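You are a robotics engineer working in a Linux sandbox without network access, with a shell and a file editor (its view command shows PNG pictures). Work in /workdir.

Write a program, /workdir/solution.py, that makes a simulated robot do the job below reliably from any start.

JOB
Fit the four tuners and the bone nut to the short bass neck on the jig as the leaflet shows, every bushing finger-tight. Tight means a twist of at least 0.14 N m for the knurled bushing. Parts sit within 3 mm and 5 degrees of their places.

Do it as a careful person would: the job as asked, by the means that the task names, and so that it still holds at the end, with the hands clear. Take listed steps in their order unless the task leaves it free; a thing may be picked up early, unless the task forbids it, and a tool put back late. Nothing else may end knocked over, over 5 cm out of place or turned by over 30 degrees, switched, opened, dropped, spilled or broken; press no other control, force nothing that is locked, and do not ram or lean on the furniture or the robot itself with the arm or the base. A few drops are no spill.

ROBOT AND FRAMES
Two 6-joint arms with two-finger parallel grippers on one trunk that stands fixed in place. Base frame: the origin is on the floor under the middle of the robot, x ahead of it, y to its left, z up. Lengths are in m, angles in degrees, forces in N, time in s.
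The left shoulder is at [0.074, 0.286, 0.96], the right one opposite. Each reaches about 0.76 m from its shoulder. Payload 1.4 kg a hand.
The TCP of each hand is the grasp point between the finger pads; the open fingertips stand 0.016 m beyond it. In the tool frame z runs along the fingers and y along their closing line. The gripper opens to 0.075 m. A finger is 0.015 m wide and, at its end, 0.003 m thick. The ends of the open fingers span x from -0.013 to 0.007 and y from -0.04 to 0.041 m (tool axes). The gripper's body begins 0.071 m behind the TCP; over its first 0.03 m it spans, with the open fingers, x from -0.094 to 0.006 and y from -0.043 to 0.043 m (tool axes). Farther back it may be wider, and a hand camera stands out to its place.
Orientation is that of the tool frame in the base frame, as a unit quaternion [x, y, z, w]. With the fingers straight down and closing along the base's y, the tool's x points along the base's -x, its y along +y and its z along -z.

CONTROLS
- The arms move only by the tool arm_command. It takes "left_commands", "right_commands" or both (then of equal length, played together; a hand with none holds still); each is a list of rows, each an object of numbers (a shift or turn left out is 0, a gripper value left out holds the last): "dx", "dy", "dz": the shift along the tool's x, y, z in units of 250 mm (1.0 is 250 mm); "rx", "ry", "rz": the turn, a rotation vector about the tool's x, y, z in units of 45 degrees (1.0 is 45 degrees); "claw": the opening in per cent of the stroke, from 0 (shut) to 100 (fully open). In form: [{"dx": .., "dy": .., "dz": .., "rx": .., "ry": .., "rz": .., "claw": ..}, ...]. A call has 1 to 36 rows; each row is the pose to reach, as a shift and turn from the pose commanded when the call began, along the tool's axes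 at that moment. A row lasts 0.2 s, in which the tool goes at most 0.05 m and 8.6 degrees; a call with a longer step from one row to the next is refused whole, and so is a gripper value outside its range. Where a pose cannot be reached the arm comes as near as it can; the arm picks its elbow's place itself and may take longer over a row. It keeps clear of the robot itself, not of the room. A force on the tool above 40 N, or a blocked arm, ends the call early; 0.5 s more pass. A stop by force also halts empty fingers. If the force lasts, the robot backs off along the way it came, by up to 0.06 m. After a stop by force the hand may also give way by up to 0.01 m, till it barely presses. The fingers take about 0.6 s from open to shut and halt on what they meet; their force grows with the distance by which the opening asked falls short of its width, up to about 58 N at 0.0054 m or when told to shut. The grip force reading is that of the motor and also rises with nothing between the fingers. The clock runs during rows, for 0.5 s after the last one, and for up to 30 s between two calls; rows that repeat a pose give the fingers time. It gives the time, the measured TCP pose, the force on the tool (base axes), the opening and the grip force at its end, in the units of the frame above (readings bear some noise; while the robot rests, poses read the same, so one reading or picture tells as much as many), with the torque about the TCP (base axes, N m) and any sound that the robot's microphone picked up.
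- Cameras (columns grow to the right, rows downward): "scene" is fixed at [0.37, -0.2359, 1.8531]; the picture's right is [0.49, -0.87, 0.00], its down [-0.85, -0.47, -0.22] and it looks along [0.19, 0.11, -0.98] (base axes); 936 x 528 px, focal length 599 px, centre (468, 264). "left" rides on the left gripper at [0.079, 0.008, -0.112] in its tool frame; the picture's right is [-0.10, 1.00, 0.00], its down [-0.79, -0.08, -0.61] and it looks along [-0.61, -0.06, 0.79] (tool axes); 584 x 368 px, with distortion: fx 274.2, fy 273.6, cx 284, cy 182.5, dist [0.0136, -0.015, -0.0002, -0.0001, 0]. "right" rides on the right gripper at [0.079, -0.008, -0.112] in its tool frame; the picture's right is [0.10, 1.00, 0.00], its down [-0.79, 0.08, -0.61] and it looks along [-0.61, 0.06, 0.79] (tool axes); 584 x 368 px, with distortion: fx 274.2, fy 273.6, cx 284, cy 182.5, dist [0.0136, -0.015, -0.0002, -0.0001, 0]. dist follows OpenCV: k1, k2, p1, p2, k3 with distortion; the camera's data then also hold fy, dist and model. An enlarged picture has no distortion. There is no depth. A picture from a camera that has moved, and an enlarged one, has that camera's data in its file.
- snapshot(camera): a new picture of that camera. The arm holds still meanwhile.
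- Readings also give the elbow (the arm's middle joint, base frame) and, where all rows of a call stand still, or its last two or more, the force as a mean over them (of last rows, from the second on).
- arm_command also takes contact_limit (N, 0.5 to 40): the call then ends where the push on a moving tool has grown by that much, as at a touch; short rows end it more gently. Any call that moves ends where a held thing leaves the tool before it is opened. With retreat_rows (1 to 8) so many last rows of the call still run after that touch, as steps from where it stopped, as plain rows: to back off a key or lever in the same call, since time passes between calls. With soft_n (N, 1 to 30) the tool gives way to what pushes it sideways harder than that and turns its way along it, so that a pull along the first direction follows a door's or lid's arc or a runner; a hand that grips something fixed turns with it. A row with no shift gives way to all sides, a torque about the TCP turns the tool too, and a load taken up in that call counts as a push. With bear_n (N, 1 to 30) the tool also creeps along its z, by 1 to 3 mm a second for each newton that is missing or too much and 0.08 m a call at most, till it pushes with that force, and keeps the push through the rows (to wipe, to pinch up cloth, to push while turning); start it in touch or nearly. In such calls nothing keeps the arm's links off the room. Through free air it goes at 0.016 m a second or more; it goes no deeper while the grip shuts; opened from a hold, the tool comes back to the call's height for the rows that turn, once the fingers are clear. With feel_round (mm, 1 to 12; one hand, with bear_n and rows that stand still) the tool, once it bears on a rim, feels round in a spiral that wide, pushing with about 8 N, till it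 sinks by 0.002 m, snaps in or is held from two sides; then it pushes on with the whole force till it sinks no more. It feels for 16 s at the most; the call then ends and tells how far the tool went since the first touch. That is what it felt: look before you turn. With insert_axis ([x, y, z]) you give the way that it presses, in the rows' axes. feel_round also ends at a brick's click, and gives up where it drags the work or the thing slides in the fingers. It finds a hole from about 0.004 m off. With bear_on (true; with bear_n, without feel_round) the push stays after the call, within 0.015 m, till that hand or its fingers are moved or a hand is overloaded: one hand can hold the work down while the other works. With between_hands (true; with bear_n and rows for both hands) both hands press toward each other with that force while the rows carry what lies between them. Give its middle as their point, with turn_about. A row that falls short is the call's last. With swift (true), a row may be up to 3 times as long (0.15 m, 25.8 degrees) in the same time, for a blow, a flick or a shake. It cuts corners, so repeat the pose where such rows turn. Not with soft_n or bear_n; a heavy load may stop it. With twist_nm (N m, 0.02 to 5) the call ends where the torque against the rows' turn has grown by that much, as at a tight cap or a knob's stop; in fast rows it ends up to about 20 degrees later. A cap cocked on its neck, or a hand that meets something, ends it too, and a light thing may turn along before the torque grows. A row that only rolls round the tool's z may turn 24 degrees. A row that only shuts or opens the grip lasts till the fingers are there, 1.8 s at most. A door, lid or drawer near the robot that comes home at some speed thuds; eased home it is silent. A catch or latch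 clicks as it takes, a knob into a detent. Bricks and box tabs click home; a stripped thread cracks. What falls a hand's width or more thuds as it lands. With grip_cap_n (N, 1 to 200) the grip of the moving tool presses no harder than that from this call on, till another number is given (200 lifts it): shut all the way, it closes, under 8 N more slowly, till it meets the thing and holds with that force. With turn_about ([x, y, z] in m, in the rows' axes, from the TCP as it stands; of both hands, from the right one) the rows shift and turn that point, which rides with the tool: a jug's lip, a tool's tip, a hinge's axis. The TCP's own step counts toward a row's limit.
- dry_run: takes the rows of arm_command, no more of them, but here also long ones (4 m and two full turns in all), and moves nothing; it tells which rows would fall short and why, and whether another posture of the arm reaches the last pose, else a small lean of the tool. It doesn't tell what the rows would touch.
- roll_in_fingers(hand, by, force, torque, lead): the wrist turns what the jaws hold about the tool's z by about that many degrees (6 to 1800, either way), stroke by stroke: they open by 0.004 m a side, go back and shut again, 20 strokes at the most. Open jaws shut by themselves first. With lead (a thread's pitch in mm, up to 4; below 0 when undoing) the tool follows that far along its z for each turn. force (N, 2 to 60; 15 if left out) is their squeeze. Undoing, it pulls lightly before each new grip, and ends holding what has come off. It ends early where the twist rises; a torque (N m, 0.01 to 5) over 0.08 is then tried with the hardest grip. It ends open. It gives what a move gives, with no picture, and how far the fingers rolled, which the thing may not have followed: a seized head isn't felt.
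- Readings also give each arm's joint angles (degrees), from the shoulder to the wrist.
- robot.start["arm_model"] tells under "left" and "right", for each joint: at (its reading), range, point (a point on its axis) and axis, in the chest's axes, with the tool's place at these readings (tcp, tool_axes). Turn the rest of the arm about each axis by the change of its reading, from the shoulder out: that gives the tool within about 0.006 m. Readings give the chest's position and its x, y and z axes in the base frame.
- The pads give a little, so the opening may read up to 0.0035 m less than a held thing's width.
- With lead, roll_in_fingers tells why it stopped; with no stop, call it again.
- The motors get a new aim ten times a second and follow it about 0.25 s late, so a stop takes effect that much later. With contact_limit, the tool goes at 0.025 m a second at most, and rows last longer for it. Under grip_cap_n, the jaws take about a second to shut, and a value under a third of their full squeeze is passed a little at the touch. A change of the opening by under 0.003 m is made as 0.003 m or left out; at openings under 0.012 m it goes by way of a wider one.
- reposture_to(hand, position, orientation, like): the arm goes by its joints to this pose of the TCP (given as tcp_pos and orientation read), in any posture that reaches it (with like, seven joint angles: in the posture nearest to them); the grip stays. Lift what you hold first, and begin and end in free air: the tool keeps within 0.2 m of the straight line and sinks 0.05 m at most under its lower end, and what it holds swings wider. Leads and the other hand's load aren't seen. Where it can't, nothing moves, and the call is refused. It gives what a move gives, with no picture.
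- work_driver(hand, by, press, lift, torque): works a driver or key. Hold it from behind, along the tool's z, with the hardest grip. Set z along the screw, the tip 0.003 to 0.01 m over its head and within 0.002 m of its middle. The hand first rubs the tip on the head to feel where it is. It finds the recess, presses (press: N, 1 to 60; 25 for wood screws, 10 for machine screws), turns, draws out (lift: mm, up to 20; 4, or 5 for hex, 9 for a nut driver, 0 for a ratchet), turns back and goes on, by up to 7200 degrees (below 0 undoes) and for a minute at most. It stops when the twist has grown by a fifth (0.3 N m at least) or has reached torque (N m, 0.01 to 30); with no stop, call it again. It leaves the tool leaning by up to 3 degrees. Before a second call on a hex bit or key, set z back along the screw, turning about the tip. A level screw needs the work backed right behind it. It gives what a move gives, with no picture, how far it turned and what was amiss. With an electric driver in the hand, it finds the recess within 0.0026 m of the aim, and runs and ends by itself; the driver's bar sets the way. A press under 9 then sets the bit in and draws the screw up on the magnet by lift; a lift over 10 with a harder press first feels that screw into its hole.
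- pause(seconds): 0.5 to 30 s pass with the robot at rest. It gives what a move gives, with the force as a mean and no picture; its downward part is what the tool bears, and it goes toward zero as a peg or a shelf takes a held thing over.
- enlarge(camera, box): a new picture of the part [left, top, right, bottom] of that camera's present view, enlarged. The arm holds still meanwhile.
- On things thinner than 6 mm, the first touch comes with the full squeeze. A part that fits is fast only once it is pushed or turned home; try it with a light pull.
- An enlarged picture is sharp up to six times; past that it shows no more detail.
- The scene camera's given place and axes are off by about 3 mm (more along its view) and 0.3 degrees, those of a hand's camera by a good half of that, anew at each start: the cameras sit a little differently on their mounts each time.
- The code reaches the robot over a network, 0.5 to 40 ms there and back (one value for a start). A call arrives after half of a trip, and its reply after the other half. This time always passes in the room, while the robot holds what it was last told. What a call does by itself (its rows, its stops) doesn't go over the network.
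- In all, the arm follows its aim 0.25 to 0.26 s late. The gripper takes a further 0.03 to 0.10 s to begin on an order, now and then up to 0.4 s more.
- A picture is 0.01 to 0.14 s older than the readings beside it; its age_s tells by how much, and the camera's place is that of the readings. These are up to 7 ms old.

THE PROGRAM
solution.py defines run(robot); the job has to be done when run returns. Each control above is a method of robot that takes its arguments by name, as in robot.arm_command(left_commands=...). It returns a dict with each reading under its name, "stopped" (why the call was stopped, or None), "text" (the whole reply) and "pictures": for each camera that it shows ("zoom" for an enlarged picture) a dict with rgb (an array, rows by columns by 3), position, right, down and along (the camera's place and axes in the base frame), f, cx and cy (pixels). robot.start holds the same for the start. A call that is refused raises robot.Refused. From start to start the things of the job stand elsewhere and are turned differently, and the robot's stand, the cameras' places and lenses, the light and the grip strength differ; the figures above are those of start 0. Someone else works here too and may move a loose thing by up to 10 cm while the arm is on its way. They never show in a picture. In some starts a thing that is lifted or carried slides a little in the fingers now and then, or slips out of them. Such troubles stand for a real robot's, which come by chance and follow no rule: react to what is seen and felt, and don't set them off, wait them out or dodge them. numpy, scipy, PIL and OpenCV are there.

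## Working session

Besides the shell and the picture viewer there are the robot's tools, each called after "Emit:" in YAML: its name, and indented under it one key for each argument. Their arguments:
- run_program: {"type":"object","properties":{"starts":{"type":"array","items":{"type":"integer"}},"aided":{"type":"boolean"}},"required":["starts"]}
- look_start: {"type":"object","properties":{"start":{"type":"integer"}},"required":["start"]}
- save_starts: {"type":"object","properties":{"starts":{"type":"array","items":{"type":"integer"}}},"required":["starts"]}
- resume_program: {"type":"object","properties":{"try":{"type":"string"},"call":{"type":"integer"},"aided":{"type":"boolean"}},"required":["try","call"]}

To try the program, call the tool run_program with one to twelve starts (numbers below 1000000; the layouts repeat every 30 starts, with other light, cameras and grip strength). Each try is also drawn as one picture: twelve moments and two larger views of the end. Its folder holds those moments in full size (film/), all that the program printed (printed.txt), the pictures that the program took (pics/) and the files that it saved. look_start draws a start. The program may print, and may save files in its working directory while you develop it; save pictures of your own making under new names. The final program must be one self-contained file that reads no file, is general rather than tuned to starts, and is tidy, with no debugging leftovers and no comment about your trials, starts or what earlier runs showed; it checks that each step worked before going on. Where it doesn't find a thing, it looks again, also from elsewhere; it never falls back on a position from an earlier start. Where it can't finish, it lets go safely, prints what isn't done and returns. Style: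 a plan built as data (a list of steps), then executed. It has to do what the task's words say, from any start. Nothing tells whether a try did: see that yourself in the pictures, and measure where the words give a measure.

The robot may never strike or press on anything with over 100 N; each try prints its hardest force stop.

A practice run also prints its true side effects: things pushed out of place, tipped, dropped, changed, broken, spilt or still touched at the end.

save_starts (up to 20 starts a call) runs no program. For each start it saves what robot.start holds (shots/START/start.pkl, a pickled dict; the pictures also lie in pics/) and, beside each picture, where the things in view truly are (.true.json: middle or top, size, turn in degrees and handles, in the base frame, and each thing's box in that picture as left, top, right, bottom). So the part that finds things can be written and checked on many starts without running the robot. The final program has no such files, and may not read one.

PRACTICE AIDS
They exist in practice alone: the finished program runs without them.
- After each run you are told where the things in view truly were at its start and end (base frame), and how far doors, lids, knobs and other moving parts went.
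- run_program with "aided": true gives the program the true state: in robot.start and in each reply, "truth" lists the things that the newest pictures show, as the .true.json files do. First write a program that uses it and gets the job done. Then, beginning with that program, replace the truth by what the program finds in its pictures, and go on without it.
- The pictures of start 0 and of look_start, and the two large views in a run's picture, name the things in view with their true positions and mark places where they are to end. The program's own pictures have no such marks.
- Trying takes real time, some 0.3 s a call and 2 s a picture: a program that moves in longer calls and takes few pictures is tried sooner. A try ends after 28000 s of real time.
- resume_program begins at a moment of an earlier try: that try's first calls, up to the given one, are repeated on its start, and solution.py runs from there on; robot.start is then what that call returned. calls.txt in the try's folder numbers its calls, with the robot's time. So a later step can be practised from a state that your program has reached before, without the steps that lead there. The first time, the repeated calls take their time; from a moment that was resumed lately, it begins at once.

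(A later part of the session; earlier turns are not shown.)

```bash
cd /workdir; cat src/60_moves.py src/65_neck.py
```

```text
# ---------------------------------------------------------------- taking and placing

HOVER = 0.006
FACE, TIPS, THREADS = CORK_TOP + HEAD_FACE, BOARD + POST_TOP, BOARD + THREAD_TOP

# For each kind: where the first one goes on the jig, and how far off it may be seen there (mm).
SEATS = {
    "tuner": ((0, 0, BOARD), (3, 3, 3)),
    "neck": ((0, 0, CORK_TOP), (3, 3, 3)),
    "washer": ((0, 0, FACE), (3, 3, 6)),
    "bushing": ((0, 0, THREADS - 2.5), (3, 3, 6)),
    "nut": ((NECK_AXIS, SLOT, CORK_TOP + SLOT_FLOOR), (1.9, 1.3, 3)),
}

# Where a part is tried, one after the other (mm ahead and aside); the camera tells distance least well.
GROPING = ((-0.2, 0), (-2.2, 0), (1.8, 0), (-4.2, 0), (-1, 0.9), (-1, -0.9), (-6, 0), (3.5, 0))
NUT_GROPING = ((1.2, 0), (1.2, 0.7), (1.2, -0.7), (1.2, 0.3), (1.2, -0.3), (1.2, 1.3), (1.2, -1.3))


def seat(cell, kind, index):
    return cell.jig.pose @ shift(*np.multiply(SEATS[kind][0], MM)) @ shift(y=-PITCH * MM * index)


def locate(cell, arm, part):
    """Corrects a loose part's pose from the hand's camera; a washer on the rest's ridge goes with the rest."""
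    ridge = BENCH + RIDGE * MM
    rest = [t for t in cell.loose if t.kind == "rest" or (t.kind == "washer" and abs(t.place[2] - ridge) < 0.3 * MM)]
    sigma = spread(3, 0, 0, 1 if part in rest else 4 * (part.kind in PERIOD))
    return cell.refit(arm, [cell.look(arm)], rest if part in rest else [part], sigma) > 0.3


def shut(arm, hold):
    """Closes the fingers and tells whether they are as far apart as the part is wide."""
    arm.fingers(max(hold.width - 7, 0) * MM, 6, grip_cap_n=hold.force)
    return -3.5 < arm.width / MM - hold.width < 1.5


def reach(cell, arm, part, grip):
    """Brings the open fingers round a part; where trims do not get there, they come down on it from above."""
    def height():
        return -arm.miss(part.pose @ grip, PAD)[0][2]

    arm.rise(0.004 - height())
    locate(cell, arm, part)
    if arm.settle(part.pose @ grip, spread(1.2, 0.9, 1.5, 1.5), tries=8) < 8:
        return True
    for _ in range(3):
        arm.rise(0.01)
        locate(cell, arm, part)
        arm.settle(part.pose @ grip, spread(1.2, 3, 1.5, 1.5), hover=0.009)
        arm.press(height())
        if height() > 0.0015:
            arm.bear(height() + 0.001)
        if (np.abs(arm.miss(part.pose @ grip, PAD)[0]) < spread(3, 2.5, 3, 3)).all():
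            return True
    return False


def take(cell, part, leg):
    """Closes the fingers on a loose part and lifts it."""
    arm, grip = leg.arm, leg.grip
    cell.missed.append(part.pose @ grip)
    cell.travel(arm, arm.lifted(arm.solve(part.pose @ grip), 0.045), width=leg.hold.opening * MM)
    if not locate(cell, arm, part):
        raise Setback(f"the {part.kind} is not where it was")
    arm.settle(arm.pose(arm.lifted(arm.solve(part.pose @ grip), 0.045)), spread(2.5, 10, 2, 2))
    if not reach(cell, arm, part, grip):
        raise Setback(f"the hand does not get to the {part.kind}")
    if leg.hold.flush:
        arm.press(0.002 - arm.miss(part.pose @ grip, PAD)[0][2])
    if not shut(arm, leg.hold):
        raise Setback(f"the fingers missed the {part.kind}")
    if leg.hold.squares:
        squaring = np.r_[0, 0, 0, np.cross((part.pose @ grip)[:3, 1], arm.pose()[:3, 1])]
        part.pose = motion(squaring, part.place) @ part.pose
    cell.missed.pop()
    cell.loose.remove(part)
    arm.hold(part, MASS.get(part.kind, 0.0))
    arm.rise(0.02)


def inspect(cell, arm, anchors=None):
    """Looks where the hand is, and how the part sits in it."""
    part = arm.held
    if not arm.holding():
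        raise Setback(f"the {part.kind} has slipped out of the fingers")
    views, sigma = [cell.look(arm, anchors)], spread(1, 2, 2, 3 * (part.kind == "tuner"))
    if cell.refit(arm, views, [part], sigma) < 0.3:
        cell.refit(arm, views, [part], 3 * sigma, 0.45)


def hand_for(arm, leg, height, ahead=0.0, aside=0.0):
    """The hand's pose that has the held part that high over its goal, and off it ahead of the hand and aside."""
    across = (leg.goal @ leg.grip)[:3, 1]
    move = np.r_[ahead * np.cross(across, (0, 0, 1)) + aside * across + (0, 0, height), -leg.tilt * DEG * across]
    return motion(move, leg.goal[:3, 3]) @ leg.goal @ inverse(arm.grip)


def over_goal(arm, leg):
    return arm.held.place[2] - leg.goal[2, 3]


def line_up(cell, arm, leg, entry, tolerance, offset):
    """Looks and trims till a press will take the held part through its place's entry, that high over the goal."""
    for wider in (1, 1.2, 1.4, 1.6):
        inspect(cell, arm, list(cell.fitted.values()))
        if not arm.settle(hand_for(arm, leg, entry, *offset), wider * tolerance, arm.grip[:3, 3], HOVER):
            return


def has_sunk(cell, arm, leg, height):
    """Whether the held part is less than that high over its goal, at once or under a slightly harder push."""
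    for push in (0, 0.008):
        if push:
            arm.bear(push)
        inspect(cell, arm, list(cell.fitted.values()))
        if over_goal(arm, leg) < height:
            return np.hypot(*(arm.held.place - leg.goal[:3, 3])[:2]) < 0.009
    return False


def insert(cell, arm, leg, entry, depth, tolerance, offsets=GROPING):
    """Carries the held part over its place and presses it in through the entry, by that depth."""
    cell.travel(arm, arm.lifted(arm.solve(hand_for(arm, leg, entry)), 0.024))
    for offset in np.multiply(offsets, MM):
        line_up(cell, arm, leg, entry, tolerance, offset)
        arm.press(over_goal(arm, leg) - entry + depth, 0.004)
        if has_sunk(cell, arm, leg, entry - 0.55 * depth):
            return
        arm.rise(0.008 + max(entry - over_goal(arm, leg), 0))
    raise Setback(f"the {arm.held.kind} does not go into its place")


def let_go(arm, width):
    """Stops pushing, and bearing a load, and opens the fingers."""
    way, arm.load = DOWN * (not arm.laden), NO_LOAD
    arm.send([arm.aim_for(arm.q, way)], hold=1)
    part, arm.held = arm.held, None
    arm.fingers(width * MM)
    return part


def accept(cell, part, index):
    """Counts a part as fitted if it is in its seat."""
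    place = seat(cell, part.kind, index)
    off = gap(part.pose, place)
    if (np.abs(off[:3]) < np.multiply(SEATS[part.kind][1], MM)).all() and np.linalg.norm(off[3:]) < 4 * DEG:
        cell.loose.remove(part)
        part.pose, cell.fitted[part.kind, index] = place, part
    return part not in cell.loose


def check_seat(cell, kind, index):
    """Looks from above whether a part sits in its seat; one that is only close to it stays loose."""
    for arm in cell.arms:
        cell.park(arm)
    part, anchor = Thing(kind, seat(cell, kind, index)), cell.fitted.get(("neck", 0), cell.jig)
    view, others = cell.close_up(part.place), [t for t in cell.fitted.values() if t is not anchor] + [GROUND]
    fit = Fit([view], [anchor], others + [part], part.place, spread(2, 0, 0, 0.5), (10, 6, 3, 2))
    view.pose = inverse(fit.move) @ view.pose
    moves = grid(part.place, part.pose[:3, :3], (0.012, 0.004, 0, 0, 0, 0), (0.5 * MM,) * 6)
    fit = best_fit([view], [part], others + [anchor], part.place, spread(6, 0, 0, 2), moves, 2.5)
    cell.loose = [t for t in cell.loose if t.kind != kind or np.linalg.norm(t.place - part.place) > 0.02]
    if fit.quality < 0.5:
        return False
    cell.loose.append(part.moved(fit.move))
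    return accept(cell, cell.loose[-1], index)


def leave_fitted(cell, leg, index, height):
    """Lets go of the held part and lifts the hand; its camera, or else the scene's, has to show the part seated."""
    part = let_go(leg.arm, leg.hold.release)
    part.pose = seat(cell, part.kind, index)
    cell.loose.append(part)
    leg.arm.rise(height)
    if part.kind != "nut":
        with contextlib.suppress(Setback):
            views = [cell.look(leg.arm, list(cell.fitted.values()))]
            sigma = spread(1, SEATS[part.kind][1][2] / 3, 1, 2 * (part.kind in PERIOD))
            if cell.refit(leg.arm, views, [part], sigma) > 0.35 and accept(cell, part, index):
                return
    if not check_seat(cell, part.kind, index):
        raise Setback(f"the {part.kind} does not sit in its place")


def withdraw(arm):
    """Draws the open fingers back along themselves, and lifts the hand."""
    arm.line(arm.pose() @ shift(z=-0.02))
    arm.rise(0.03)


def set_down(cell, arm, goal):
    """Puts the held part down, upright, at a free place."""
    cell.travel(arm, arm.lifted(arm.solve(goal @ inverse(arm.grip)), 0.02))
    with contextlib.suppress(Setback):
        inspect(cell, arm)
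    arm.settle(goal @ inverse(arm.grip), spread(1.5, 15, 2, 4), arm.grip[:3, 3], 0.015, 5)
    arm.press(arm.held.place[2] - goal[2, 3], 0.002)
    part = let_go(arm, arm.width / MM + 16)
    part.pose = standing(*part.place[:2], heading(part.pose), goal[2, 3] - BENCH)
    cell.loose.append(part)
    withdraw(arm)


def choose(cell, parts, goal):
    """The first of the parts that can be brought toward the goal, and its next carry."""
    for part in parts:
        leg = Planner(cell, part).leg(goal)
        if leg.cost < np.inf:
            return part, leg
    raise Setback(f"no arm can take the {parts[0].kind} where it has to go")


def fetch(cell, kind, goal):
    """Has an arm take a loose part of that kind, in a grip with which it can be fitted at the goal."""
    parts = cell.loose_parts(kind, goal)
    for _ in range(4):
        part, leg = choose(cell, parts, goal)
        if not cell.take_turn(leg.arm):
            part, leg = choose(cell, parts, goal)
            cell.take_turn(leg.arm)
        take(cell, part, leg)
        if leg.last:
            return leg.arm, leg
        set_down(cell, leg.arm, leg.goal)
        parts = [part]
    raise Setback(f"no grip was found for the {kind}")


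def fit_tuner(cell, index):
    arm, leg = fetch(cell, "tuner", seat(cell, "tuner", index))
    insert(cell, arm, leg, (RIM - BOARD) * MM, (RIM - BOARD) * MM, spread(0.75, 3.5, 1.5, 1.2))
    leave_fitted(cell, leg, index, 0.04)
# ---------------------------------------------------------------- the neck

NECK_MIDDLE = np.array([NECK_AXIS - 1, -297.0, 16.0]) * MM
HEAD_MIDDLE = np.array([0.0, -1.5 * PITCH, HEAD_BACK]) * MM
OVER_TIPS, OVER_THREADS = ((BOARD + top - CORK_TOP - HEAD_BACK) * MM for top in (POST_TOP, THREAD_TOP))


def neck_pinch(y, cant, lean):
    """The hand's pose on the neck, in its frame, and the width between the pads (mm).

    The closing line is canted, so that the far pad bears on the fretboard's edge and the near
    pad under the round back; the hand leans along the neck.
    """
    c, s = np.cos(cant * DEG), np.sin(cant * DEG)
    width = half_width(y) * c + (FRETBOARD - SLOT_FLOOR) * s + np.hypot(half_width(y) * c, 22 * s)
    edge = shift((NECK_AXIS + half_width(y)) * MM, y * MM, FRETBOARD * MM) @ turn("y", -cant)
    depth = 6 + 0.4 * max(0, 20 - cant)
    return edge @ shift(-width / 2 * MM) @ pinch(np.copysign(90, lean), abs(lean), -depth), width


def neck_over(goal, height, roll=0.0, pitch=0.0):
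    """The neck with its head that high over its goal, and rolled and pitched about the head."""
    return goal @ shift(*HEAD_MIDDLE) @ shift(z=height) @ turn("y", -roll) @ turn("x", pitch) @ shift(*-HEAD_MIDDLE)


def neck_leg(cell, neck, goal):
    """The best grip for the neck; where the arm falls short, the neck is carried rolled a little."""
    around, own = cell.relief(0.003, neck), Relief([neck], 0.004)
    best = Leg(np.inf)
    for arm, y, cant, lean in itertools.product(cell.arms, range(-330, -265, 15), range(0, 29, 2), range(-45, 50, 10)):
        grip, width = neck_pinch(y, cant, lean)
        hand, skin = neck.pose @ grip, hand_skin(round(width + 10) * MM)
        cost = ((y - NECK_MIDDLE[1] / MM) / 30) ** 2 + (cant / 22) ** 2 + (lean / 50) ** 2
        if cost > best.cost or cost + strain(arm, hand) >= best.cost:
            continue
        if around.headroom(apply(hand, skin)) < MM or own.headroom(apply(hand, skin[skin[:, 2] < -0.05])) < MM:
            continue
        cost += strain(arm, hand) + strain(arm, shift(z=0.07) @ hand)
        for roll in range(0, 15, 2):
            hands = [neck_over(goal, height, roll) @ grip for height in (OVER_TIPS + 0.01, OVER_THREADS * (roll > 2))]
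            total = cost + (roll / 6) ** 2 + sum(strain(arm, hand) for hand in hands) / 2
            if total < best.cost and around.headroom(apply(hands[1], skin)) > MM:
                best = Leg(total, arm, Hold(width - 0.5, width + 12, width + 14, 200), grip, goal, roll)
    if best.cost == np.inf:
        raise Setback("no arm can take the neck to the jig")
    return best


def take_neck(cell, neck, leg):
    arm, inward = leg.arm, leg.grip[:3, 2] * [1, 0, 1]

    def short_of_grip(distance):
        return neck.pose @ shift(*(-distance * inward / np.linalg.norm(inward))) @ leg.grip

    cell.travel(arm, arm.solve(short_of_grip(0.05)), width=leg.hold.opening * MM)
    if cell.refit(arm, [cell.look(arm)], [neck], spread(1, 0, 0, 0.2)) < 0.3:
        raise Setback("the neck is not where it was")
    arm.line(short_of_grip(0.025))
    arm.settle(short_of_grip(0.025), spread(2, 3, 2, 2))
    arm.line(short_of_grip(0.003))
    cell.look(arm)
    arm.settle(short_of_grip(0), spread(1.5, 1, 1.5, 1.2))
    arm.fingers(0, 6, grip_cap_n=200)
    if abs(arm.width / MM - leg.hold.width + 1) > 4:
        raise Setback("the fingers missed the neck")
    cell.loose.remove(neck)
    arm.hold(neck, MASS["neck"], NECK_MIDDLE)


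def inspect_neck(cell, arm, sigma=spread(1, 1.5, 1, 0.4)):
    """Looks how the neck lies in the fingers, and tells how high its head is over its seat."""
    views = [cell.look(arm, list(cell.fitted.values())), cell.close_up(apply(arm.held.pose, HEAD_MIDDLE))]
    if cell.refit(arm, views, [arm.held], sigma) < 0.3:
        raise Setback("the neck is not seen in the fingers")
    return apply(arm.held.pose, HEAD_MIDDLE)[2] - BENCH - (CORK_TOP + HEAD_BACK) * MM


def thread_neck(cell, arm, leg):
    """Starts the head's holes on the four posts."""
    for _ in range(4):
        for wider in (1, 1.1, 1.2, 1.4, 1.6):
            inspect_neck(cell, arm)
            entry = neck_over(leg.goal, OVER_TIPS - 0.003, leg.tilt, 1.0) @ inverse(arm.grip)
            if not arm.settle(entry, wider * spread(0.9, 5, 1.5, 0.5), apply(arm.grip, HEAD_MIDDLE), 0.013, 5):
                break
        arm.press(apply(arm.held.pose, HEAD_MIDDLE)[2] - apply(entry @ arm.grip, HEAD_MIDDLE)[2] + 0.01)
        depth = OVER_TIPS - inspect_neck(cell, arm)
        if 0.001 < depth < 0.006:
            arm.bear(0.006)
            depth = OVER_TIPS - inspect_neck(cell, arm)
        if depth > 0.005:
            return
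        arm.rise(0.02)
    raise Setback("the neck does not go over the posts")


def leave_neck(cell, arm, leg):
    """Opens the fingers and draws them off the neck the way they came."""
    inward = arm.pose()[:3, 2] * [1, 0, 1]
    neck = let_go(arm, leg.hold.release)
    neck.pose = leg.goal
    cell.loose.append(neck)
    arm.line(shift(*(-0.05 * inward / np.linalg.norm(inward))) @ arm.pose())


def fit_neck(cell, index):
    goal = seat(cell, "neck", index)
    neck = cell.loose_parts("neck", goal)[0]
    leg = neck_leg(cell, neck, goal)
    if not cell.take_turn(leg.arm):
        leg = neck_leg(cell, neck, goal)
        cell.take_turn(leg.arm)
    arm, lying = leg.arm, neck.pose
    take_neck(cell, neck, leg)
    for height in (0.025, CORK_TOP * MM + OVER_TIPS + 0.02):
        arm.line(shift(z=height) @ lying @ inverse(arm.grip))
        inspect_neck(cell, arm, spread(2, 3, 3, 1))
    arm.line(neck_over(goal, OVER_TIPS + 0.022, leg.tilt, 1.0) @ inverse(arm.grip))
    thread_neck(cell, arm, leg)
    if leg.tilt <= 2:
        arm.rise(-inspect_neck(cell, arm), pace=0.2)
        inspect_neck(cell, arm)
    leave_neck(cell, arm, leg)
    if not check_seat(cell, "neck", index):
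        raise Setback("the neck does not sit in its place")
```

```bash
cd /workdir; cat src/70_rings.py src/90_plan.py; cat dev/dbg.py; cat dev/e15.py; cat dev/e11.py
```

```text
# ---------------------------------------------------------------- washers, bushings and the nut

KNURL, TIGHT = HOLDS["bushing"][0], 0.14


def thread_on(cell, kind, index, lift):
    """Takes a ring, lowers it over a post to that far above its seat and lets it go."""
    goal = shift(z=lift) @ seat(cell, kind, index)
    arm, leg = fetch(cell, kind, goal)
    tips, threads = (BENCH + height * MM - goal[2, 3] for height in (TIPS, THREADS))
    insert(cell, arm, leg, tips, 0.006, spread(0.9, 3.5, 2.5, 4))
    arm.rise(-over_goal(arm, leg) - 0.002)
    if not has_sunk(cell, arm, leg, threads + 0.004):
        raise Setback(f"the {kind} does not go down its post")
    leave_fitted(cell, leg, index, 0.03)


def fit_washer(cell, index):
    thread_on(cell, "washer", index, 0.005)


def fit_bushing(cell, index):
    thread_on(cell, "bushing", index, 0)


def sweep(cell, arm, bushing, home):
    """The lean and the headings of the widest clockwise swing round a bushing; it has to begin at ease."""
    costs = np.roll(Planner(cell, bushing).costs(arm, home, KNURL, KNURL.release), len(YAWS) // 2, 0)
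    swings = [(0, 0, 0, 0)]
    for (lean, *_), column in zip(KNURL.grips, costs.T):
        for free, run in itertools.groupby(zip(YAWS[::-1] - 180, column[::-1]), lambda entry: entry[1] < 3.5):
            run = np.array(list(itertools.dropwhile(lambda entry: entry[1] > 2.7, run)))
            if free and len(run):
                swings.append((len(run) - run[:, 1].mean(), lean, run[0, 0], run[-1, 0]))
    return max(swings)


class Spanner:
    """Turns a bushing stroke by stroke, with the leaning hand swinging round the post."""

    SHORT = 5

    def __init__(self, cell, index):
        self.cell, self.bushing, self.trim = cell, cell.fitted["bushing", index], np.zeros(3)
        self.home = seat(cell, "washer", index) @ shift(z=WASHER_THICK * MM)
        swings = {arm: sweep(cell, arm, self.bushing, self.home) for arm in cell.arms}
        self.arm = max(swings, key=swings.get)
        _, lean, first, last = swings[self.arm]
        self.angle = first - last
        if self.angle < 30:
            raise Setback("no arm has room to turn the bushing")
        self.grips = [pinch(yaw, lean, KNURL.corners[0]) for yaw in np.linspace(first, last, int(self.angle / 7.2) + 2)]

    @property
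    def height(self):
        """How high the bushing stands over the washer."""
        return self.bushing.place[2] - self.home[2, 3]

    def look(self):
        anchors = [thing for thing in self.cell.fitted.values() if thing is not self.bushing]
        view = self.cell.look(self.arm, anchors)
        others = anchors + hand_parts(self.arm.pose(), self.arm.width) + [GROUND]
        guesses = [Thing("bushing", shift(z=z) @ self.home) for z in np.arange(0, 0.0075, MM)]
        fits = {guess: Fit([view], [guess], others, guess.place, spread(0.6, 2, 0.3, 0), (3, 1.5)) for guess in guesses}
        best = max(fits, key=lambda guess: fits[guess].quality)
        if fits[best].quality > 0.35:
            self.bushing.pose = shift(z=best.moved(fits[best].move).place[2] - self.home[2, 3]) @ self.home

    def swing(self, grips, trim=(0, 0, 0), **options):
        self.arm.follow([self.arm.solve(shift(*trim) @ self.bushing.pose @ grip) for grip in grips], **options)

    def straddle(self):
        """Lowers the open fingers round the bushing, in the middle of the swing."""
        arm, grip = self.arm, self.grips[len(self.grips) // 2]
        self.cell.take_turn(arm)
        self.cell.travel(arm, arm.lifted(arm.solve(self.bushing.pose @ grip), 0.028), width=KNURL.release * MM)
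        self.look()
        arm.settle(shift(z=0.028) @ self.bushing.pose @ grip, spread(2.5, 10, 2, 3))
        arm.rise(apply(self.bushing.pose @ grip, PAD)[2] + 0.002 - apply(arm.pose(), PAD)[2])

    def lift_off(self):
        self.arm.fingers(KNURL.release * MM)
        self.arm.rise(0.028)
        self.arm.find_aim()

    def swing_back(self):
        """Opens and goes back to the first grip; each miss there trims the swings that follow."""
        turns = [np.linalg.norm(gap(self.bushing.pose @ grip, self.arm.pose())[3:]) for grip in self.grips]
        grips = self.grips[max(np.argmin(turns) - 1, 0)::-1]
        for _ in range(5):
            self.swing(grips, self.trim, width=KNURL.release * MM, wait=2)
            self.look()
            miss = self.arm.miss(self.bushing.pose @ self.grips[0], PAD)[0][:3]
            near = np.abs(miss).max() < 0.003
            self.trim = np.clip(self.trim + (0.4 if near else 0.8) * miss, -0.01, 0.01)
            if near:
                return
            grips = self.grips[1:3] + self.grips[3::-1]
        raise Setback("the fingers do not get round the bushing")

    def stroke(self, force, length=None):
        """Swings clockwise with that grip; tells the twist felt at the end, or None if the fingers came off."""
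        if self.arm.adrift:
            self.lift_off()
            self.straddle()
        self.swing_back()
        width = (KNURL.width - 7 if force else KNURL.release) * MM
        try:
            self.swing(self.grips[1:length], width=width, wait=3, grip_cap_n=force or KNURL.force)
        except Halt:
            return None
        if force and self.arm.width < (KNURL.width - 3.5) * MM:
            return None
        return self.arm.moment[2] + np.cross(self.arm.pose()[:3, 3] - self.bushing.place, self.arm.force)[2]

    def is_tight(self, idle):
        """Short strokes with the hardest grip, till the bushing has twice borne the twist or runs freely."""
        twists = []
        while len(twists) < 8:
            twist = self.stroke(200, self.SHORT)
            twists.append(0.6 * TIGHT if twist is None else twist - idle)
            if sum(twist > 1.2 * TIGHT for twist in twists) == 2 or max(twists) < 0.5 * TIGHT:
                break
        return sum(twist > 1.2 * TIGHT for twist in twists) == 2


def tighten(cell, index):
    """Runs a bushing down with long, light strokes and makes it tight with short, hard ones."""
    spanner = Spanner(cell, index)
    spanner.straddle()
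    idle, tight = spanner.stroke(0, spanner.SHORT) or 0.0, False
    for _ in range(6 + int(3000 / spanner.angle)):
        free = spanner.stroke(KNURL.force) is not None
        spanner.bushing.pose = shift(z=-min(spanner.angle / 360 * MM, max(spanner.height, 0))) @ spanner.bushing.pose
        tight = (spanner.height < 0.3 * MM or not free) and spanner.is_tight(idle)
        if tight:
            break
    spanner.lift_off()
    spanner.look()
    if not tight or spanner.height > 1.2 * MM:
        raise Setback("the bushing is not tight on its washer")


def fit_nut(cell, index):
    depth, tolerance = (FRETBOARD - SLOT_FLOOR) * MM, np.array([1.0 * MM, 0.4 * MM, 3.5 * MM, 2 * DEG, 2 * DEG, DEG])
    arm, leg = fetch(cell, "nut", seat(cell, "nut", index))
    insert(cell, arm, leg, depth, depth, tolerance, NUT_GROPING)
    leave_fitted(cell, leg, index, 0.02)
# ---------------------------------------------------------------- the plan

Step = collections.namedtuple("Step", "name action index fits")
POSTS = range(4)
PLAN = ([Step(f"tuner {i + 1} in its pocket", fit_tuner, i, "tuner") for i in POSTS]
        + [Step("the neck over the posts", fit_neck, 0, "neck")]
        + [Step(f"washer {i + 1} on its post", fit_washer, i, "washer") for i in POSTS]
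        + [step for i in POSTS for step in (Step(f"bushing {i + 1} on its post", fit_bushing, i, "bushing"),
                                            Step(f"bushing {i + 1} tight", tighten, i, None))]
        + [Step("the nut in its slot", fit_nut, 0, "nut")])
TRIES = 6


def stand_down(cell, arm):
    """Frees a hand after a setback: what it still holds goes back where it came from."""
    if arm.aim is not None and arm.holding():
        set_down(cell, arm, arm.taken_from)
    elif arm.aim is not None and np.abs(arm.q - FOLDED).max() > 5:
        let_go(arm, min(arm.width / MM + 12, STROKE / MM))
        withdraw(arm)
    if arm.aim is not None:
        arm.find_aim()
    cell.park(arm)


def take_stock(cell, step):
    """Frees the hands and looks for everything anew, first in the seat that the step is to fill."""
    for arm in cell.arms:
        stand_down(cell, arm)
    cell.loose = []
    if cell.fitted and step.fits:
        check_seat(cell, step.fits, step.index)
    cell.survey()


def carry_out(cell, step):
    """Does a step, and tries again after a setback."""
    for attempt in range(TRIES):
        try:
            if attempt or not cell.fitted:
                take_stock(cell, step)
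            if (step.fits, step.index) not in cell.fitted:
                step.action(cell, step.index)
            return True
        except (Setback, cell.robot.Refused) as trouble:
            print(f"{step.name}: {trouble}")
    return False


def run(robot):
    cell = Cell(robot)
    left = list(itertools.dropwhile(lambda step: carry_out(cell, step), PLAN))
    for arm in cell.arms:
        with contextlib.suppress(Setback, robot.Refused):
            stand_down(cell, arm)
    print("Not done: " + "; ".join(step.name for step in left) if left else "The job is done.")
import pickle, time, copy, os, traceback
np.set_printoptions(linewidth=200, suppress=True, precision=1)
LOG = []
class Spy:
    def __init__(s, robot):
        s.r, s.n, s.t, s.truth, s.start, s.Refused, s.last = robot, 0, 0.0, None, robot.start, robot.Refused, robot.start
    def __getattr__(s, name):
        def call(**k):
            s.n += 1
            r = getattr(s.r, name)(**k)
            if "time_s" in r: s.t = r["time_s"]; s.last = r
            if r.get("truth"): s.truth = r["truth"]
            t = r.get("text", "")
            if r.get("stopped") or "sound" in t.lower() or "heard" in t.lower():
                P("  !", r.get("stopped"), [l for l in t.split("\n") if "sound" in l.lower() or "heard" in l.lower()])
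            return r
        return call
SPY = None
def P(*a):
    print("[%d %.0fs]" % (SPY.n, SPY.t), *a, flush=True, file=OUT)
OUT = None
def six(g): return np.r_[g[:3] / MM, g[3:] / DEG]
def pack(view):
    return dict(jpg=cv2.imencode(".jpg", view.rgb, [1, 95])[1], pose=view.pose.copy(), focal=view.focal, centre=view.centre, bend=view.bend)
def state(cell):
    ids = {id(t): k for k, t in cell.fitted.items()}
    return dict(scene_error=cell.scene_error.copy(), loose=[(t.kind, t.pose.copy()) for t in cell.loose], fitted={k: t.pose.copy() for k, t in cell.fitted.items()},
        arms=[dict({k: copy.deepcopy(v) for k, v in a.__dict__.items() if k not in ("robot", "held")}, held=a.held and a.held.kind) for a in cell.arms])
def restore(cell, st):
    cell.loose = [Thing(*t) for t in st["loose"]]; cell.scene_error = st.get("scene_error", np.eye(4))
    cell.fitted = {k: Thing(k[0], p) for k, p in st["fitted"].items()}
    for a, d in zip(cell.arms, st["arms"]):
        a.__dict__.update(copy.deepcopy(d)); a.adrift = d.get("adrift", False)
        if a.held: a.held = Thing(a.held, a.pose() @ a.grip)
def note(cell, tag, arm=None, view=None, **k):
    LOG.append(dict(tag=tag, n=SPY.n, t=SPY.t, arm=arm and arm.name, view=view and pack(view), state=state(cell), truth=SPY.truth, **k))
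SENDS = []
def dump(): pickle.dump(LOG, open("log.pkl", "wb")); pickle.dump(SENDS, open("sends.pkl", "wb"))
_send = Arm.send
def send(self, aims, width=None, hold=2, pace=1.0, **k):
    import sys
    d = dict(n=SPY.n + 1, side=self.side, q0=self.q.copy(), r0=self.reading.copy(), aim0=self.aim.copy(), aims=np.array(aims), load=self.load, held=self.held and self.held.kind, by=[sys._getframe(i).f_code.co_name for i in (1, 2, 3)], bias=self.bias.copy(), pace=pace, hold=hold)
    try: _send(self, aims, width, hold, pace, **k)
    except Halt:
        P("  HALT", SPY.last["text"].replace("\n", " | ")[:int(os.environ.get("HL", 260))]); raise
    SENDS.append(dict(d, q1=self.q.copy(), r1=self.reading.copy(), t=SPY.t, width=self.width, force=SPY.last[self.name + "_ft_force"], moment=SPY.last[self.name + "_moment"]))
Arm.send = send
def resume(robot, table):
    """table: [(run, call)]; picks the entry whose joint readings match the start."""
    cell = begin(robot)
    if os.getcwd().startswith("/tmp/mock"): return None
    import glob
    best = None
    for run, n in table:
        L = pickle.load(open(glob.glob("/workdir/runs/%s*/log.pkl" % run)[0], "rb")); e = [e for e in L if e["n"] == n][-1]
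        d = max(np.abs(d["reading"] - a.reading).max() for d, a in zip(e["state"]["arms"], cell.arms)) + abs(e["t"] - robot.start["time_s"])
        if best is None or d < best[0]: best = d, run, n, e
    d, run, n, e = best
    restore(cell, e.get("after", e["state"])); SPY.n = n
    for a in cell.arms: a.read(robot.start)
    cell.scene = View(robot.snapshot(camera="scene")["pictures"]["scene"]); SPY.n += 1
    P("resumed", run, n, "off %.2f" % d); return cell
_look, _refit, _close_up, _settle, _learn = Cell.look, Cell.refit, Cell.close_up, Arm.settle, Arm.learn
_Fit = Fit.__init__
LASTFIT = []
def fit_init(self, *a, **k):
    _Fit(self, *a, **k); LASTFIT[:] = [self]
Fit.__init__ = fit_init
def look(self, arm, *a, **k):
    before, t0, hv = arm.pose() , time.process_time(), self.hand_view
    seen = []
    self.hand_view = lambda arm: seen.append(hv(arm)) or seen[0]
    try:
        view = _look(self, arm, *a, **k)
    finally:
        del self.hand_view
        f = LASTFIT[0]
        P("look", arm.name[0], six(gap(arm.pose(), before)), "q %.2f n %d cpu %.1f" % (f.quality, f.count, time.process_time() - t0), "el %.0f/%.0f c %.0f" % (arm.reading[2], arm.q[2], (arm.errors[TOOL_SHIFT] - arm.offset_slope @ arm.errors[:6])[0] / MM))
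        note(self, "look", arm, seen[0])
    return view
def refit(self, arm, views, things, *a, **k):
    thing = things[0]; before = thing.pose
    q = _refit(self, arm, views, things, *a, **k)
    P(" refit", thing.kind, six(gap(thing.pose, before)), "q %.2f n %d" % (q, LASTFIT[0].count), "at", (apply(inverse(self.jig.pose), thing.place)) / MM)
    if LOG and LOG[-1]["n"] == SPY.n: LOG[-1]["after"] = state(self)
    return q
def close_up(self, place):
    view = _close_up(self, place); note(self, "zoom", None, view); return view
def settle(self, target, tolerance, point=PAD, hover=None, tries=TRIMS):
    m = self.miss(target, point, hover)[0]
    n = _settle(self, target, tolerance, point, hover, tries)
    P(" settle", six(m), *(("->", six(self.miss(target, point, hover)[0]), n, "steps", "FAILED" * (n == tries)) if n else ()))
    return n
Cell.look, Cell.refit, Cell.close_up, Arm.settle = look, refit, close_up, settle
def begin(robot):
    global SPY, OUT
    SPY = Spy(robot); OUT = None if os.getcwd().startswith("/tmp/mock") else open("log.txt", "w")
    return Cell(SPY)
_leg, _fingers, _press = Planner.leg, Arm.fingers, Arm.press
def leg(self, goal):
    t0 = time.process_time(); l = _leg(self, goal)
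    if l.cost == np.inf: P("LEG none", self.part.kind, self.part.place, slant(self.part.pose)); return l
    def d(T): return "%.0f,%.0f y%.0f l%.0f" % (T[0, 3] / MM, T[1, 3] / MM, np.arctan2(-T[0, 1], T[1, 1]) / DEG, 180 - slant(T))
    P("LEG", self.part.kind, l.arm.name, d(self.part.pose @ l.grip), "->", d(l.goal @ l.grip), "w", l.hold.width, "tilt", l.tilt, "last" if l.last else "stage", "cost %.1f cpu %.1f" % (l.cost, time.process_time() - t0))
    return l
def fingers(self, width, *a, **k):
    self.mock_width = MOCKW[0]
    _fingers(self, width, *a, **k); P(" fingers %.1f -> %.1f  %.0f N" % (width / MM, self.width / MM, SPY.last[self.name + "_grip_force"]))
def press(arm, *a, **k):
    b = arm.pose(); _press(arm, *a, **k); P(" press", six(gap(arm.pose(), b)), "of %.1f" % (a[0] / MM), "F", SPY.last[arm.name + "_ft_force"], "part", arm.held and (arm.held.place - [0, 0, BENCH]) / MM)
MOCKW = [0]
_take = take
def take(cell, part, leg):
    MOCKW[0] = leg.hold.width * MM
    return _take(cell, part, leg)
Planner.leg, Arm.fingers, Arm.press = leg, fingers, press

_neck_leg = neck_leg
def neck_leg(cell, neck, goal):
    t0 = time.process_time(); l = _neck_leg(cell, neck, goal); g = l.grip; MOCKW[0] = l.hold.width * MM
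    P("LEG neck", l.arm.name, "y %.0f cant %.0f lean %.0f roll %d width %.1f cost %.1f cpu %.1f" % (apply(g, PAD)[1] / MM, np.arctan2(g[0, 2], -g[2, 2]) / DEG, np.arcsin(g[1, 2]) / DEG, l.tilt, l.hold.width, l.cost, time.process_time() - t0))
    return l
_inspect_neck = inspect_neck
def inspect_neck(cell, arm, *a):
    h = _inspect_neck(cell, arm, *a)
    seat = cell.jig.pose @ shift(z=CORK_TOP * MM) @ shift(*HEAD_MIDDLE)
    P("  head", six(gap(arm.held.pose @ shift(*HEAD_MIDDLE), seat)), "w %.1f" % (arm.width / MM), "F", SPY.last[arm.name + "_ft_force"], "lag", arm.aim - arm.reading)
    return h

_stroke, _straddle, _back = Spanner.stroke, Spanner.straddle, Spanner.swing_back
def straddle(self):
    MOCKW[0] = self.arm.mock_width = 0.02
    g = self.grips
    P("SWEEP", self.arm.name, "lean %.0f yaw %.0f..%.0f" % (180 - slant(g[0]), *[np.arctan2(-T[0, 1], T[1, 1]) / DEG for T in (g[0], g[-1])]))
    _straddle(self)
def swing_back(self):
    n = SPY.n; _back(self); self.m0 = six(self.arm.miss(self.bushing.pose @ self.grips[0], PAD)[0])[:3], (SPY.n - n) // 2
def stroke(self, force, length=None):
    arm = self.arm
    r = _stroke(self, force, length)
    P("STROKE f%d" % force, "short" if length else "long", "w %.1f" % (arm.width / MM), "start", *self.m0, "trim", self.trim / MM, "end", six(arm.miss(self.bushing.pose @ self.grips[:length][-1], PAD)[0])[:3], "h %.1f" % (self.height / MM), "twist", r and "%.2f" % r)
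    if os.getcwd().startswith("/tmp/mock") and force == 200 and self.height < 1e-4: return 0.3
    return r
Spanner.stroke, Spanner.straddle, Spanner.swing_back = stroke, straddle, swing_back
_carry_out, _survey, _run = carry_out, Cell.survey, run
def print(*a, flush=False, file=None):
    import builtins
    if file is None and OUT is not None: P("PRINT", *a)
    builtins.print(*a, flush=flush, file=file)
def carry_out(cell, step):
    P("STEP", step.name); note(cell, "step", step=step.name)
    r = _carry_out(cell, step); dump(); return r
def survey(self):
    try: _survey(self)
    finally: P("SURVEY", collections.Counter(t.kind for t in self.loose).most_common())
Cell.survey = survey
_panorama = Cell.panorama
def panorama(self):
    v = _panorama(self); note(self, "panorama", None, v); return v
Cell.panorama = panorama
_cs, _acc = check_seat, accept
def check_seat(cell, kind, index):
    r = _cs(cell, kind, index); P("ABOVE", kind, r, "q %.2f n %d" % (LASTFIT[0].quality, LASTFIT[0].count)); return r
def accept(cell, part, index):
    g = six(gap(part.pose, seat(cell, part.kind, index))); r = _acc(cell, part, index); P(" accept", part.kind, g, r); return r
def run_from(cell, first=0, last=None, skip=()):
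    try:
        left = list(itertools.dropwhile(lambda step: carry_out(cell, step), [s for s in PLAN[first:last] if s.action not in skip]))
        for arm in cell.arms:
            with contextlib.suppress(Setback, SPY.Refused): stand_down(cell, arm)
        P("LEFT", [s.name for s in left]); note(cell, "end")
    except Exception:
        traceback.print_exc()
    dump()
def run(robot):
    run_from(begin(robot))
def run(robot):
    cell = resume(robot, [("042_start17", 447)])
    try:
        depth, tolerance = (FRETBOARD - SLOT_FLOOR) * MM, np.array([1.0 * MM, 0.4 * MM, 3.5 * MM, 2 * DEG, 2 * DEG, DEG])
        arm, leg = fetch(cell, "nut", seat(cell, "nut", 0)); goal = leg.goal
        cell.travel(arm, arm.lifted(arm.solve(hand_for(arm, leg, depth)), 0.024))
        for k, (aside, yaw, angle, push) in enumerate([(1.5, 0, 2, 0), (-1.5, 0, 2, 0), (1.5, 0, 3.5, 0), (-1.5, 0, 3.5, 0), (1.5, 0, 3.5, 8), (-1.5, 0, 3.5, 8), (1, 1.2, 3.5, 0), (-1, 1.2, 3.5, 0), (1, -1.2, 3.5, 0), (-1, -1.2, 3.5, 0), (1, 2, 3.5, 0), (2.5, 0, 3.5, 0), (-2.5, 0, 3.5, 0), (1, 0, 3.5, 0)]):
            leg.goal = goal @ turn("z", yaw)
            line_up(cell, arm, leg, depth, tolerance, (1.2 * MM, aside * MM))
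            arm.press(over_goal(arm, leg), 0.004)
            if push: arm.bear(push * MM)
            inspect(cell, arm, list(cell.fitted.values())); a = six(gap(arm.held.pose, goal)); q0 = arm.q
            arm.sway(angle)
            inspect(cell, arm, list(cell.fitted.values())); b = six(gap(arm.held.pose, goal))
            P("TRIAL", aside, yaw, angle, push, a, "->", b, "dq", arm.q - q0)
            if k < 13: arm.rise(0.008 + max(depth - over_goal(arm, leg), 0))
        arm.fingers(0.012)
        leave_fitted(cell, leg, 0, 0.02)
    except Exception:
        traceback.print_exc()
    dump()
def run(robot):
    run_from(begin(robot), skip=(tighten,))
```

```bash
cd /workdir; ls runs | tail -15; grep -E "TRIAL|accept|ABOVE|fingers" runs/043*/log.txt; tail -12 runs/043*/log.txt; cat runs/043*/printed.txt | tail -20
```

```text
041_start74
041_start75
041_start76
041_start97
042_start135
042_start17
042_start18
042_start19
042_start32
042_start44
042_start46
042_start75
042_start76
042_start97
043_start17
[456 680s]  fingers 0.0 -> 3.8  30 N
[464 692s]  fingers 19.8 -> 19.8  0 N
[474 717s]  fingers 0.0 -> 3.8  30 N
[487 736s] TRIAL 1.5 0 2 0 [-0.2  2.2  3.6  0.7 -0.3 -0.2] -> [ 0.4 -0.2 -0.5  0.3 -0.2 -0.7] dq [-0.   0.6 -0.4 -0.2 -0.8 -0. ]
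[499 752s] TRIAL -1.5 0 2 0 [ 0.8 -2.   3.7 -0.6 -0.4 -0.1] -> [ 0.7 -1.1  1.  -0.5  0.2 -0.1] dq [-0.1  0.4  0.  -0.3 -0.1 -0. ]
[514 773s] TRIAL 1.5 0 3.5 0 [ 1.7  1.4  5.3 -0.1 -1.2  0.1] -> [ 2.2 -1.2  0.9 -0.7 -1.1 -0.4] dq [ 0.   0.7 -0.3 -0.4 -0.8  0. ]
[525 790s] TRIAL -1.5 0 3.5 0 [ 0.6 -0.9  4.8 -1.4 -0.9  0.1] -> [ 0.4 -1.1  1.  -1.6 -0.6 -0.1] dq [-0.   0.4 -0.1 -0.2 -0.4 -0. ]
[538 810s] TRIAL 1.5 0 3.5 8 [ 2.5  1.7  5.1 -1.1 -1.2  0.3] -> [ 7.   0.5  5.8 -1.7 -2.1  0. ] dq [-0.1  0.4 -0.3 -1.1 -0.7  0. ]
[548 826s] TRIAL -1.5 0 3.5 8 [ 2.1 -2.2  4.9 -0.1 -1.2  0.1] -> [ 2.6 -1.5  0.9 -0.1 -1.1  0. ] dq [-0.2  0.5 -0.  -0.4 -0.2 -0.1]
[560 844s] TRIAL 1 1.2 3.5 0 [ 1.6  0.2  4.7 -0.4 -1.   1.1] -> [ 2.4 -0.7  1.1 -1.2 -0.9  0.6] dq [-0.2  0.5 -0.1 -0.5 -1.1 -0. ]
[571 861s] TRIAL -1 1.2 3.5 0 [ 1.4 -1.1  4.9 -1.9 -0.4  1.1] -> [ 2.6 -1.   1.2 -2.4 -0.4  0.8] dq [-0.2  0.6 -0.2 -0.4 -0.7  0. ]
[582 878s] TRIAL 1 -1.2 3.5 0 [ 1.8  0.9  5.1 -1.1 -0.3 -0.8] -> [ 3.3 -3.1  5.1 -2.  -0.5 -1.6] dq [-0.   0.2 -0.2 -0.4 -1.1  0. ]
[591 892s] TRIAL -1 -1.2 3.5 0 [ 1.3 -1.1  4.5 -1.6  0.1 -1.4] -> [ 0.8 -1.   1.2 -2.1  0.5 -1.7] dq [-0.2  0.4 -0.1 -0.  -0.8  0.1]
[600 907s] TRIAL 1 2 3.5 0 [ 1.9  0.9  5.   0.1 -0.5  1.6] -> [ 3.9 -0.9  4.9 -0.5 -0.8  1.2] dq [-0.1  0.3 -0.2 -0.5 -0.6  0. ]
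[615 928s] TRIAL 2.5 0 3.5 0 [ 0.9  2.4  5.1  0.9 -0.2  0.1] -> [ 1.2 -0.2  1.   0.1 -0.1 -0.5] dq [-0.   0.5 -0.  -0.5 -1.   0. ]
[625 944s] TRIAL -2.5 0 3.5 0 [ 1.3 -3.1  4.7 -1.2 -0.1 -0.6] -> [ 1.2 -1.9  1.3 -1.7  0.2 -0.9] dq [-0.2  0.4 -0.1 -0.1 -0.9  0. ]
[637 961s] TRIAL 1 0 3.5 0 [ 1.4  1.5  5.1 -1.4 -0.2 -0.3] -> [ 1.8 -0.6  1.2 -2.2  0.  -0.9] dq [-0.1  0.5 -0.1 -0.4 -1.  -0. ]
[638 963s]  fingers 12.0 -> 11.8  0 N
[640 966s]  fingers 18.0 -> 17.9  0 N
[643 973s]  accept nut [ 3.9 -0.1  0.   0.   0.  -0.1] False
[643 973s] ABOVE nut False q 0.87 n 81
[632 950s]  refit nut [-0.   0.1  0.   0.   0.   0. ] q 0.52 n 26 at [  -9.8 -178.9   58. ]
[632 950s]  settle [ 0.2 -0.3  1.   1.4  0.1  0.3]
[633 952s]  press [-0.8  0.7 -5.2  0.1  0.4  0. ] of 10.0 F [-2.9, 0.4, 2.1] part [701.5 192.5  52.8]
[634 952s] look l [ 0.1 -0.3  0.3  0.  -0.  -0. ] q 0.84 n 490 cpu 0.3 el 53/53 c 2
[634 952s]  refit nut [-0. -0. -0.  0.  0.  0.] q 0.68 n 26 at [ -10.6 -178.5   53.1]
[637 961s] look l [ 0.2  0.   0.2 -0.  -0.   0. ] q 0.81 n 507 cpu 0.3 el 53/53 c 2
[637 961s]  refit nut [-0.  -0.   0.1 -0.   0.  -0. ] q 0.58 n 23 at [ -10.2 -180.6   49.2]
[637 961s] TRIAL 1 0 3.5 0 [ 1.4  1.5  5.1 -1.4 -0.2 -0.3] -> [ 1.8 -0.6  1.2 -2.2  0.  -0.9] dq [-0.1  0.5 -0.1 -0.4 -1.  -0. ]
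[638 963s]  fingers 12.0 -> 11.8  0 N
[640 966s]  fingers 18.0 -> 17.9  0 N
[643 973s]  accept nut [ 3.9 -0.1  0.   0.   0.  -0.1] False
[643 973s] ABOVE nut False q 0.87 n 81
Traceback (most recent call last):
  File "solution.py", line 2174, in run
    leave_fitted(cell, leg, 0, 0.02)
    ~~~~~~~~~~~~^^^^^^^^^^^^^^^^^^^^
  File "solution.py", line 1591, in leave_fitted
    raise Setback(f"the {part.kind} does not sit in its place")
<run_path>.Setback: the nut does not sit in its place
```

```bash
cd /workdir; for d in runs/042*; do echo $d; grep -E "PRINT|LEFT" $d/log.txt | cut -c1-170; done
```

```text
runs/042_start135
[51 87s] PRINT tuner 2 in its pocket: the fingers missed the tuner
[505 757s] PRINT the nut in its slot: the nut does not sit in its place
[601 865s] LEFT []
runs/042_start17
[44 77s] PRINT tuner 2 in its pocket: the tuner is not where it was
[545 785s] PRINT the nut in its slot: the nut does not go into its place
[571 819s] PRINT the nut in its slot: the fingers missed the nut
[595 849s] PRINT the nut in its slot: the fingers missed the nut
[619 880s] PRINT the nut in its slot: the fingers missed the nut
[641 908s] PRINT the nut in its slot: the fingers missed the nut
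[663 935s] PRINT the nut in its slot: the fingers missed the nut
[668 946s] LEFT ['the nut in its slot']
runs/042_start18
[22 41s] PRINT tuner 1 in its pocket: the tuner is not where it was
[546 853s] PRINT the nut in its slot: the nut does not sit in its place
[579 892s] LEFT []
runs/042_start19
[95 161s] PRINT tuner 3 in its pocket: the left arm was stopped: stopped in row 9 (left hand): the held thing left the tool; the commanded pose is now the measured one
[507 707s] PRINT tuner 3 in its pocket: the tuner does not go into its place
[794 1048s] PRINT tuner 4 in its pocket: the tuner is not where it was
[819 1104s] PRINT tuner 4 in its pocket: the tuner is not where it was
[840 1152s] PRINT tuner 4 in its pocket: the tuner is not where it was
[893 1240s] PRINT tuner 4 in its pocket: the fingers missed the tuner
[918 1295s] PRINT tuner 4 in its pocket: the tuner is not where it was
[943 1351s] PRINT tuner 4 in its pocket: the tuner is not where it was
[948 1363s] LEFT ['tuner 4 in its pocket', 'the neck over the posts', 'washer 1 on its post', 'washer 2 on its post', 'washer 3 on its post', 'washer 4 on its post', 'bus
runs/042_start32
[424 612s] PRINT bushing 3 on its post: the bushing is not where it was
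[614 910s] LEFT []
runs/042_start44
[143 217s] PRINT the neck over the posts: the neck is not seen in the fingers
[227 312s] PRINT the neck over the posts: the neck does not go over the posts
[306 401s] PRINT the neck over the posts: the neck does not go over the posts
[340 450s] PRINT the neck over the posts: the neck is not seen in the fingers
[347 458s] PRINT the neck over the posts: the left arm was stopped: stopped in row 1 (left hand): the held thing left the tool; the commanded pose is now the measured one
[429 545s] PRINT the neck over the posts: the neck does not go over the posts
[440 566s] LEFT ['the neck over the posts', 'washer 1 on its post', 'washer 2 on its post', 'washer 3 on its post', 'washer 4 on its post', 'bushing 1 on its post', 'bush
runs/042_start46
[457 641s] LEFT []
runs/042_start75
[439 666s] PRINT the nut in its slot: the nut does not sit in its place
[520 754s] LEFT []
runs/042_start76
[164 282s] PRINT the neck over the posts: the left arm was stopped: stopped in row 7 (left hand): the held thing left the tool; the commanded pose is now the measured one
[317 516s] PRINT washer 4 on its post: the washer is not where it was
[427 668s] PRINT bushing 3 on its post: the left camera does not show what it should
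[538 824s] LEFT []
runs/042_start97
[286 388s] PRINT washer 3 on its post: the left arm was stopped: stopped in row 1 (left hand): the held thing left the tool; the commanded pose is now the measured one
[561 777s] PRINT the nut in its slot: the nut does not sit in its place
[612 837s] LEFT []
```

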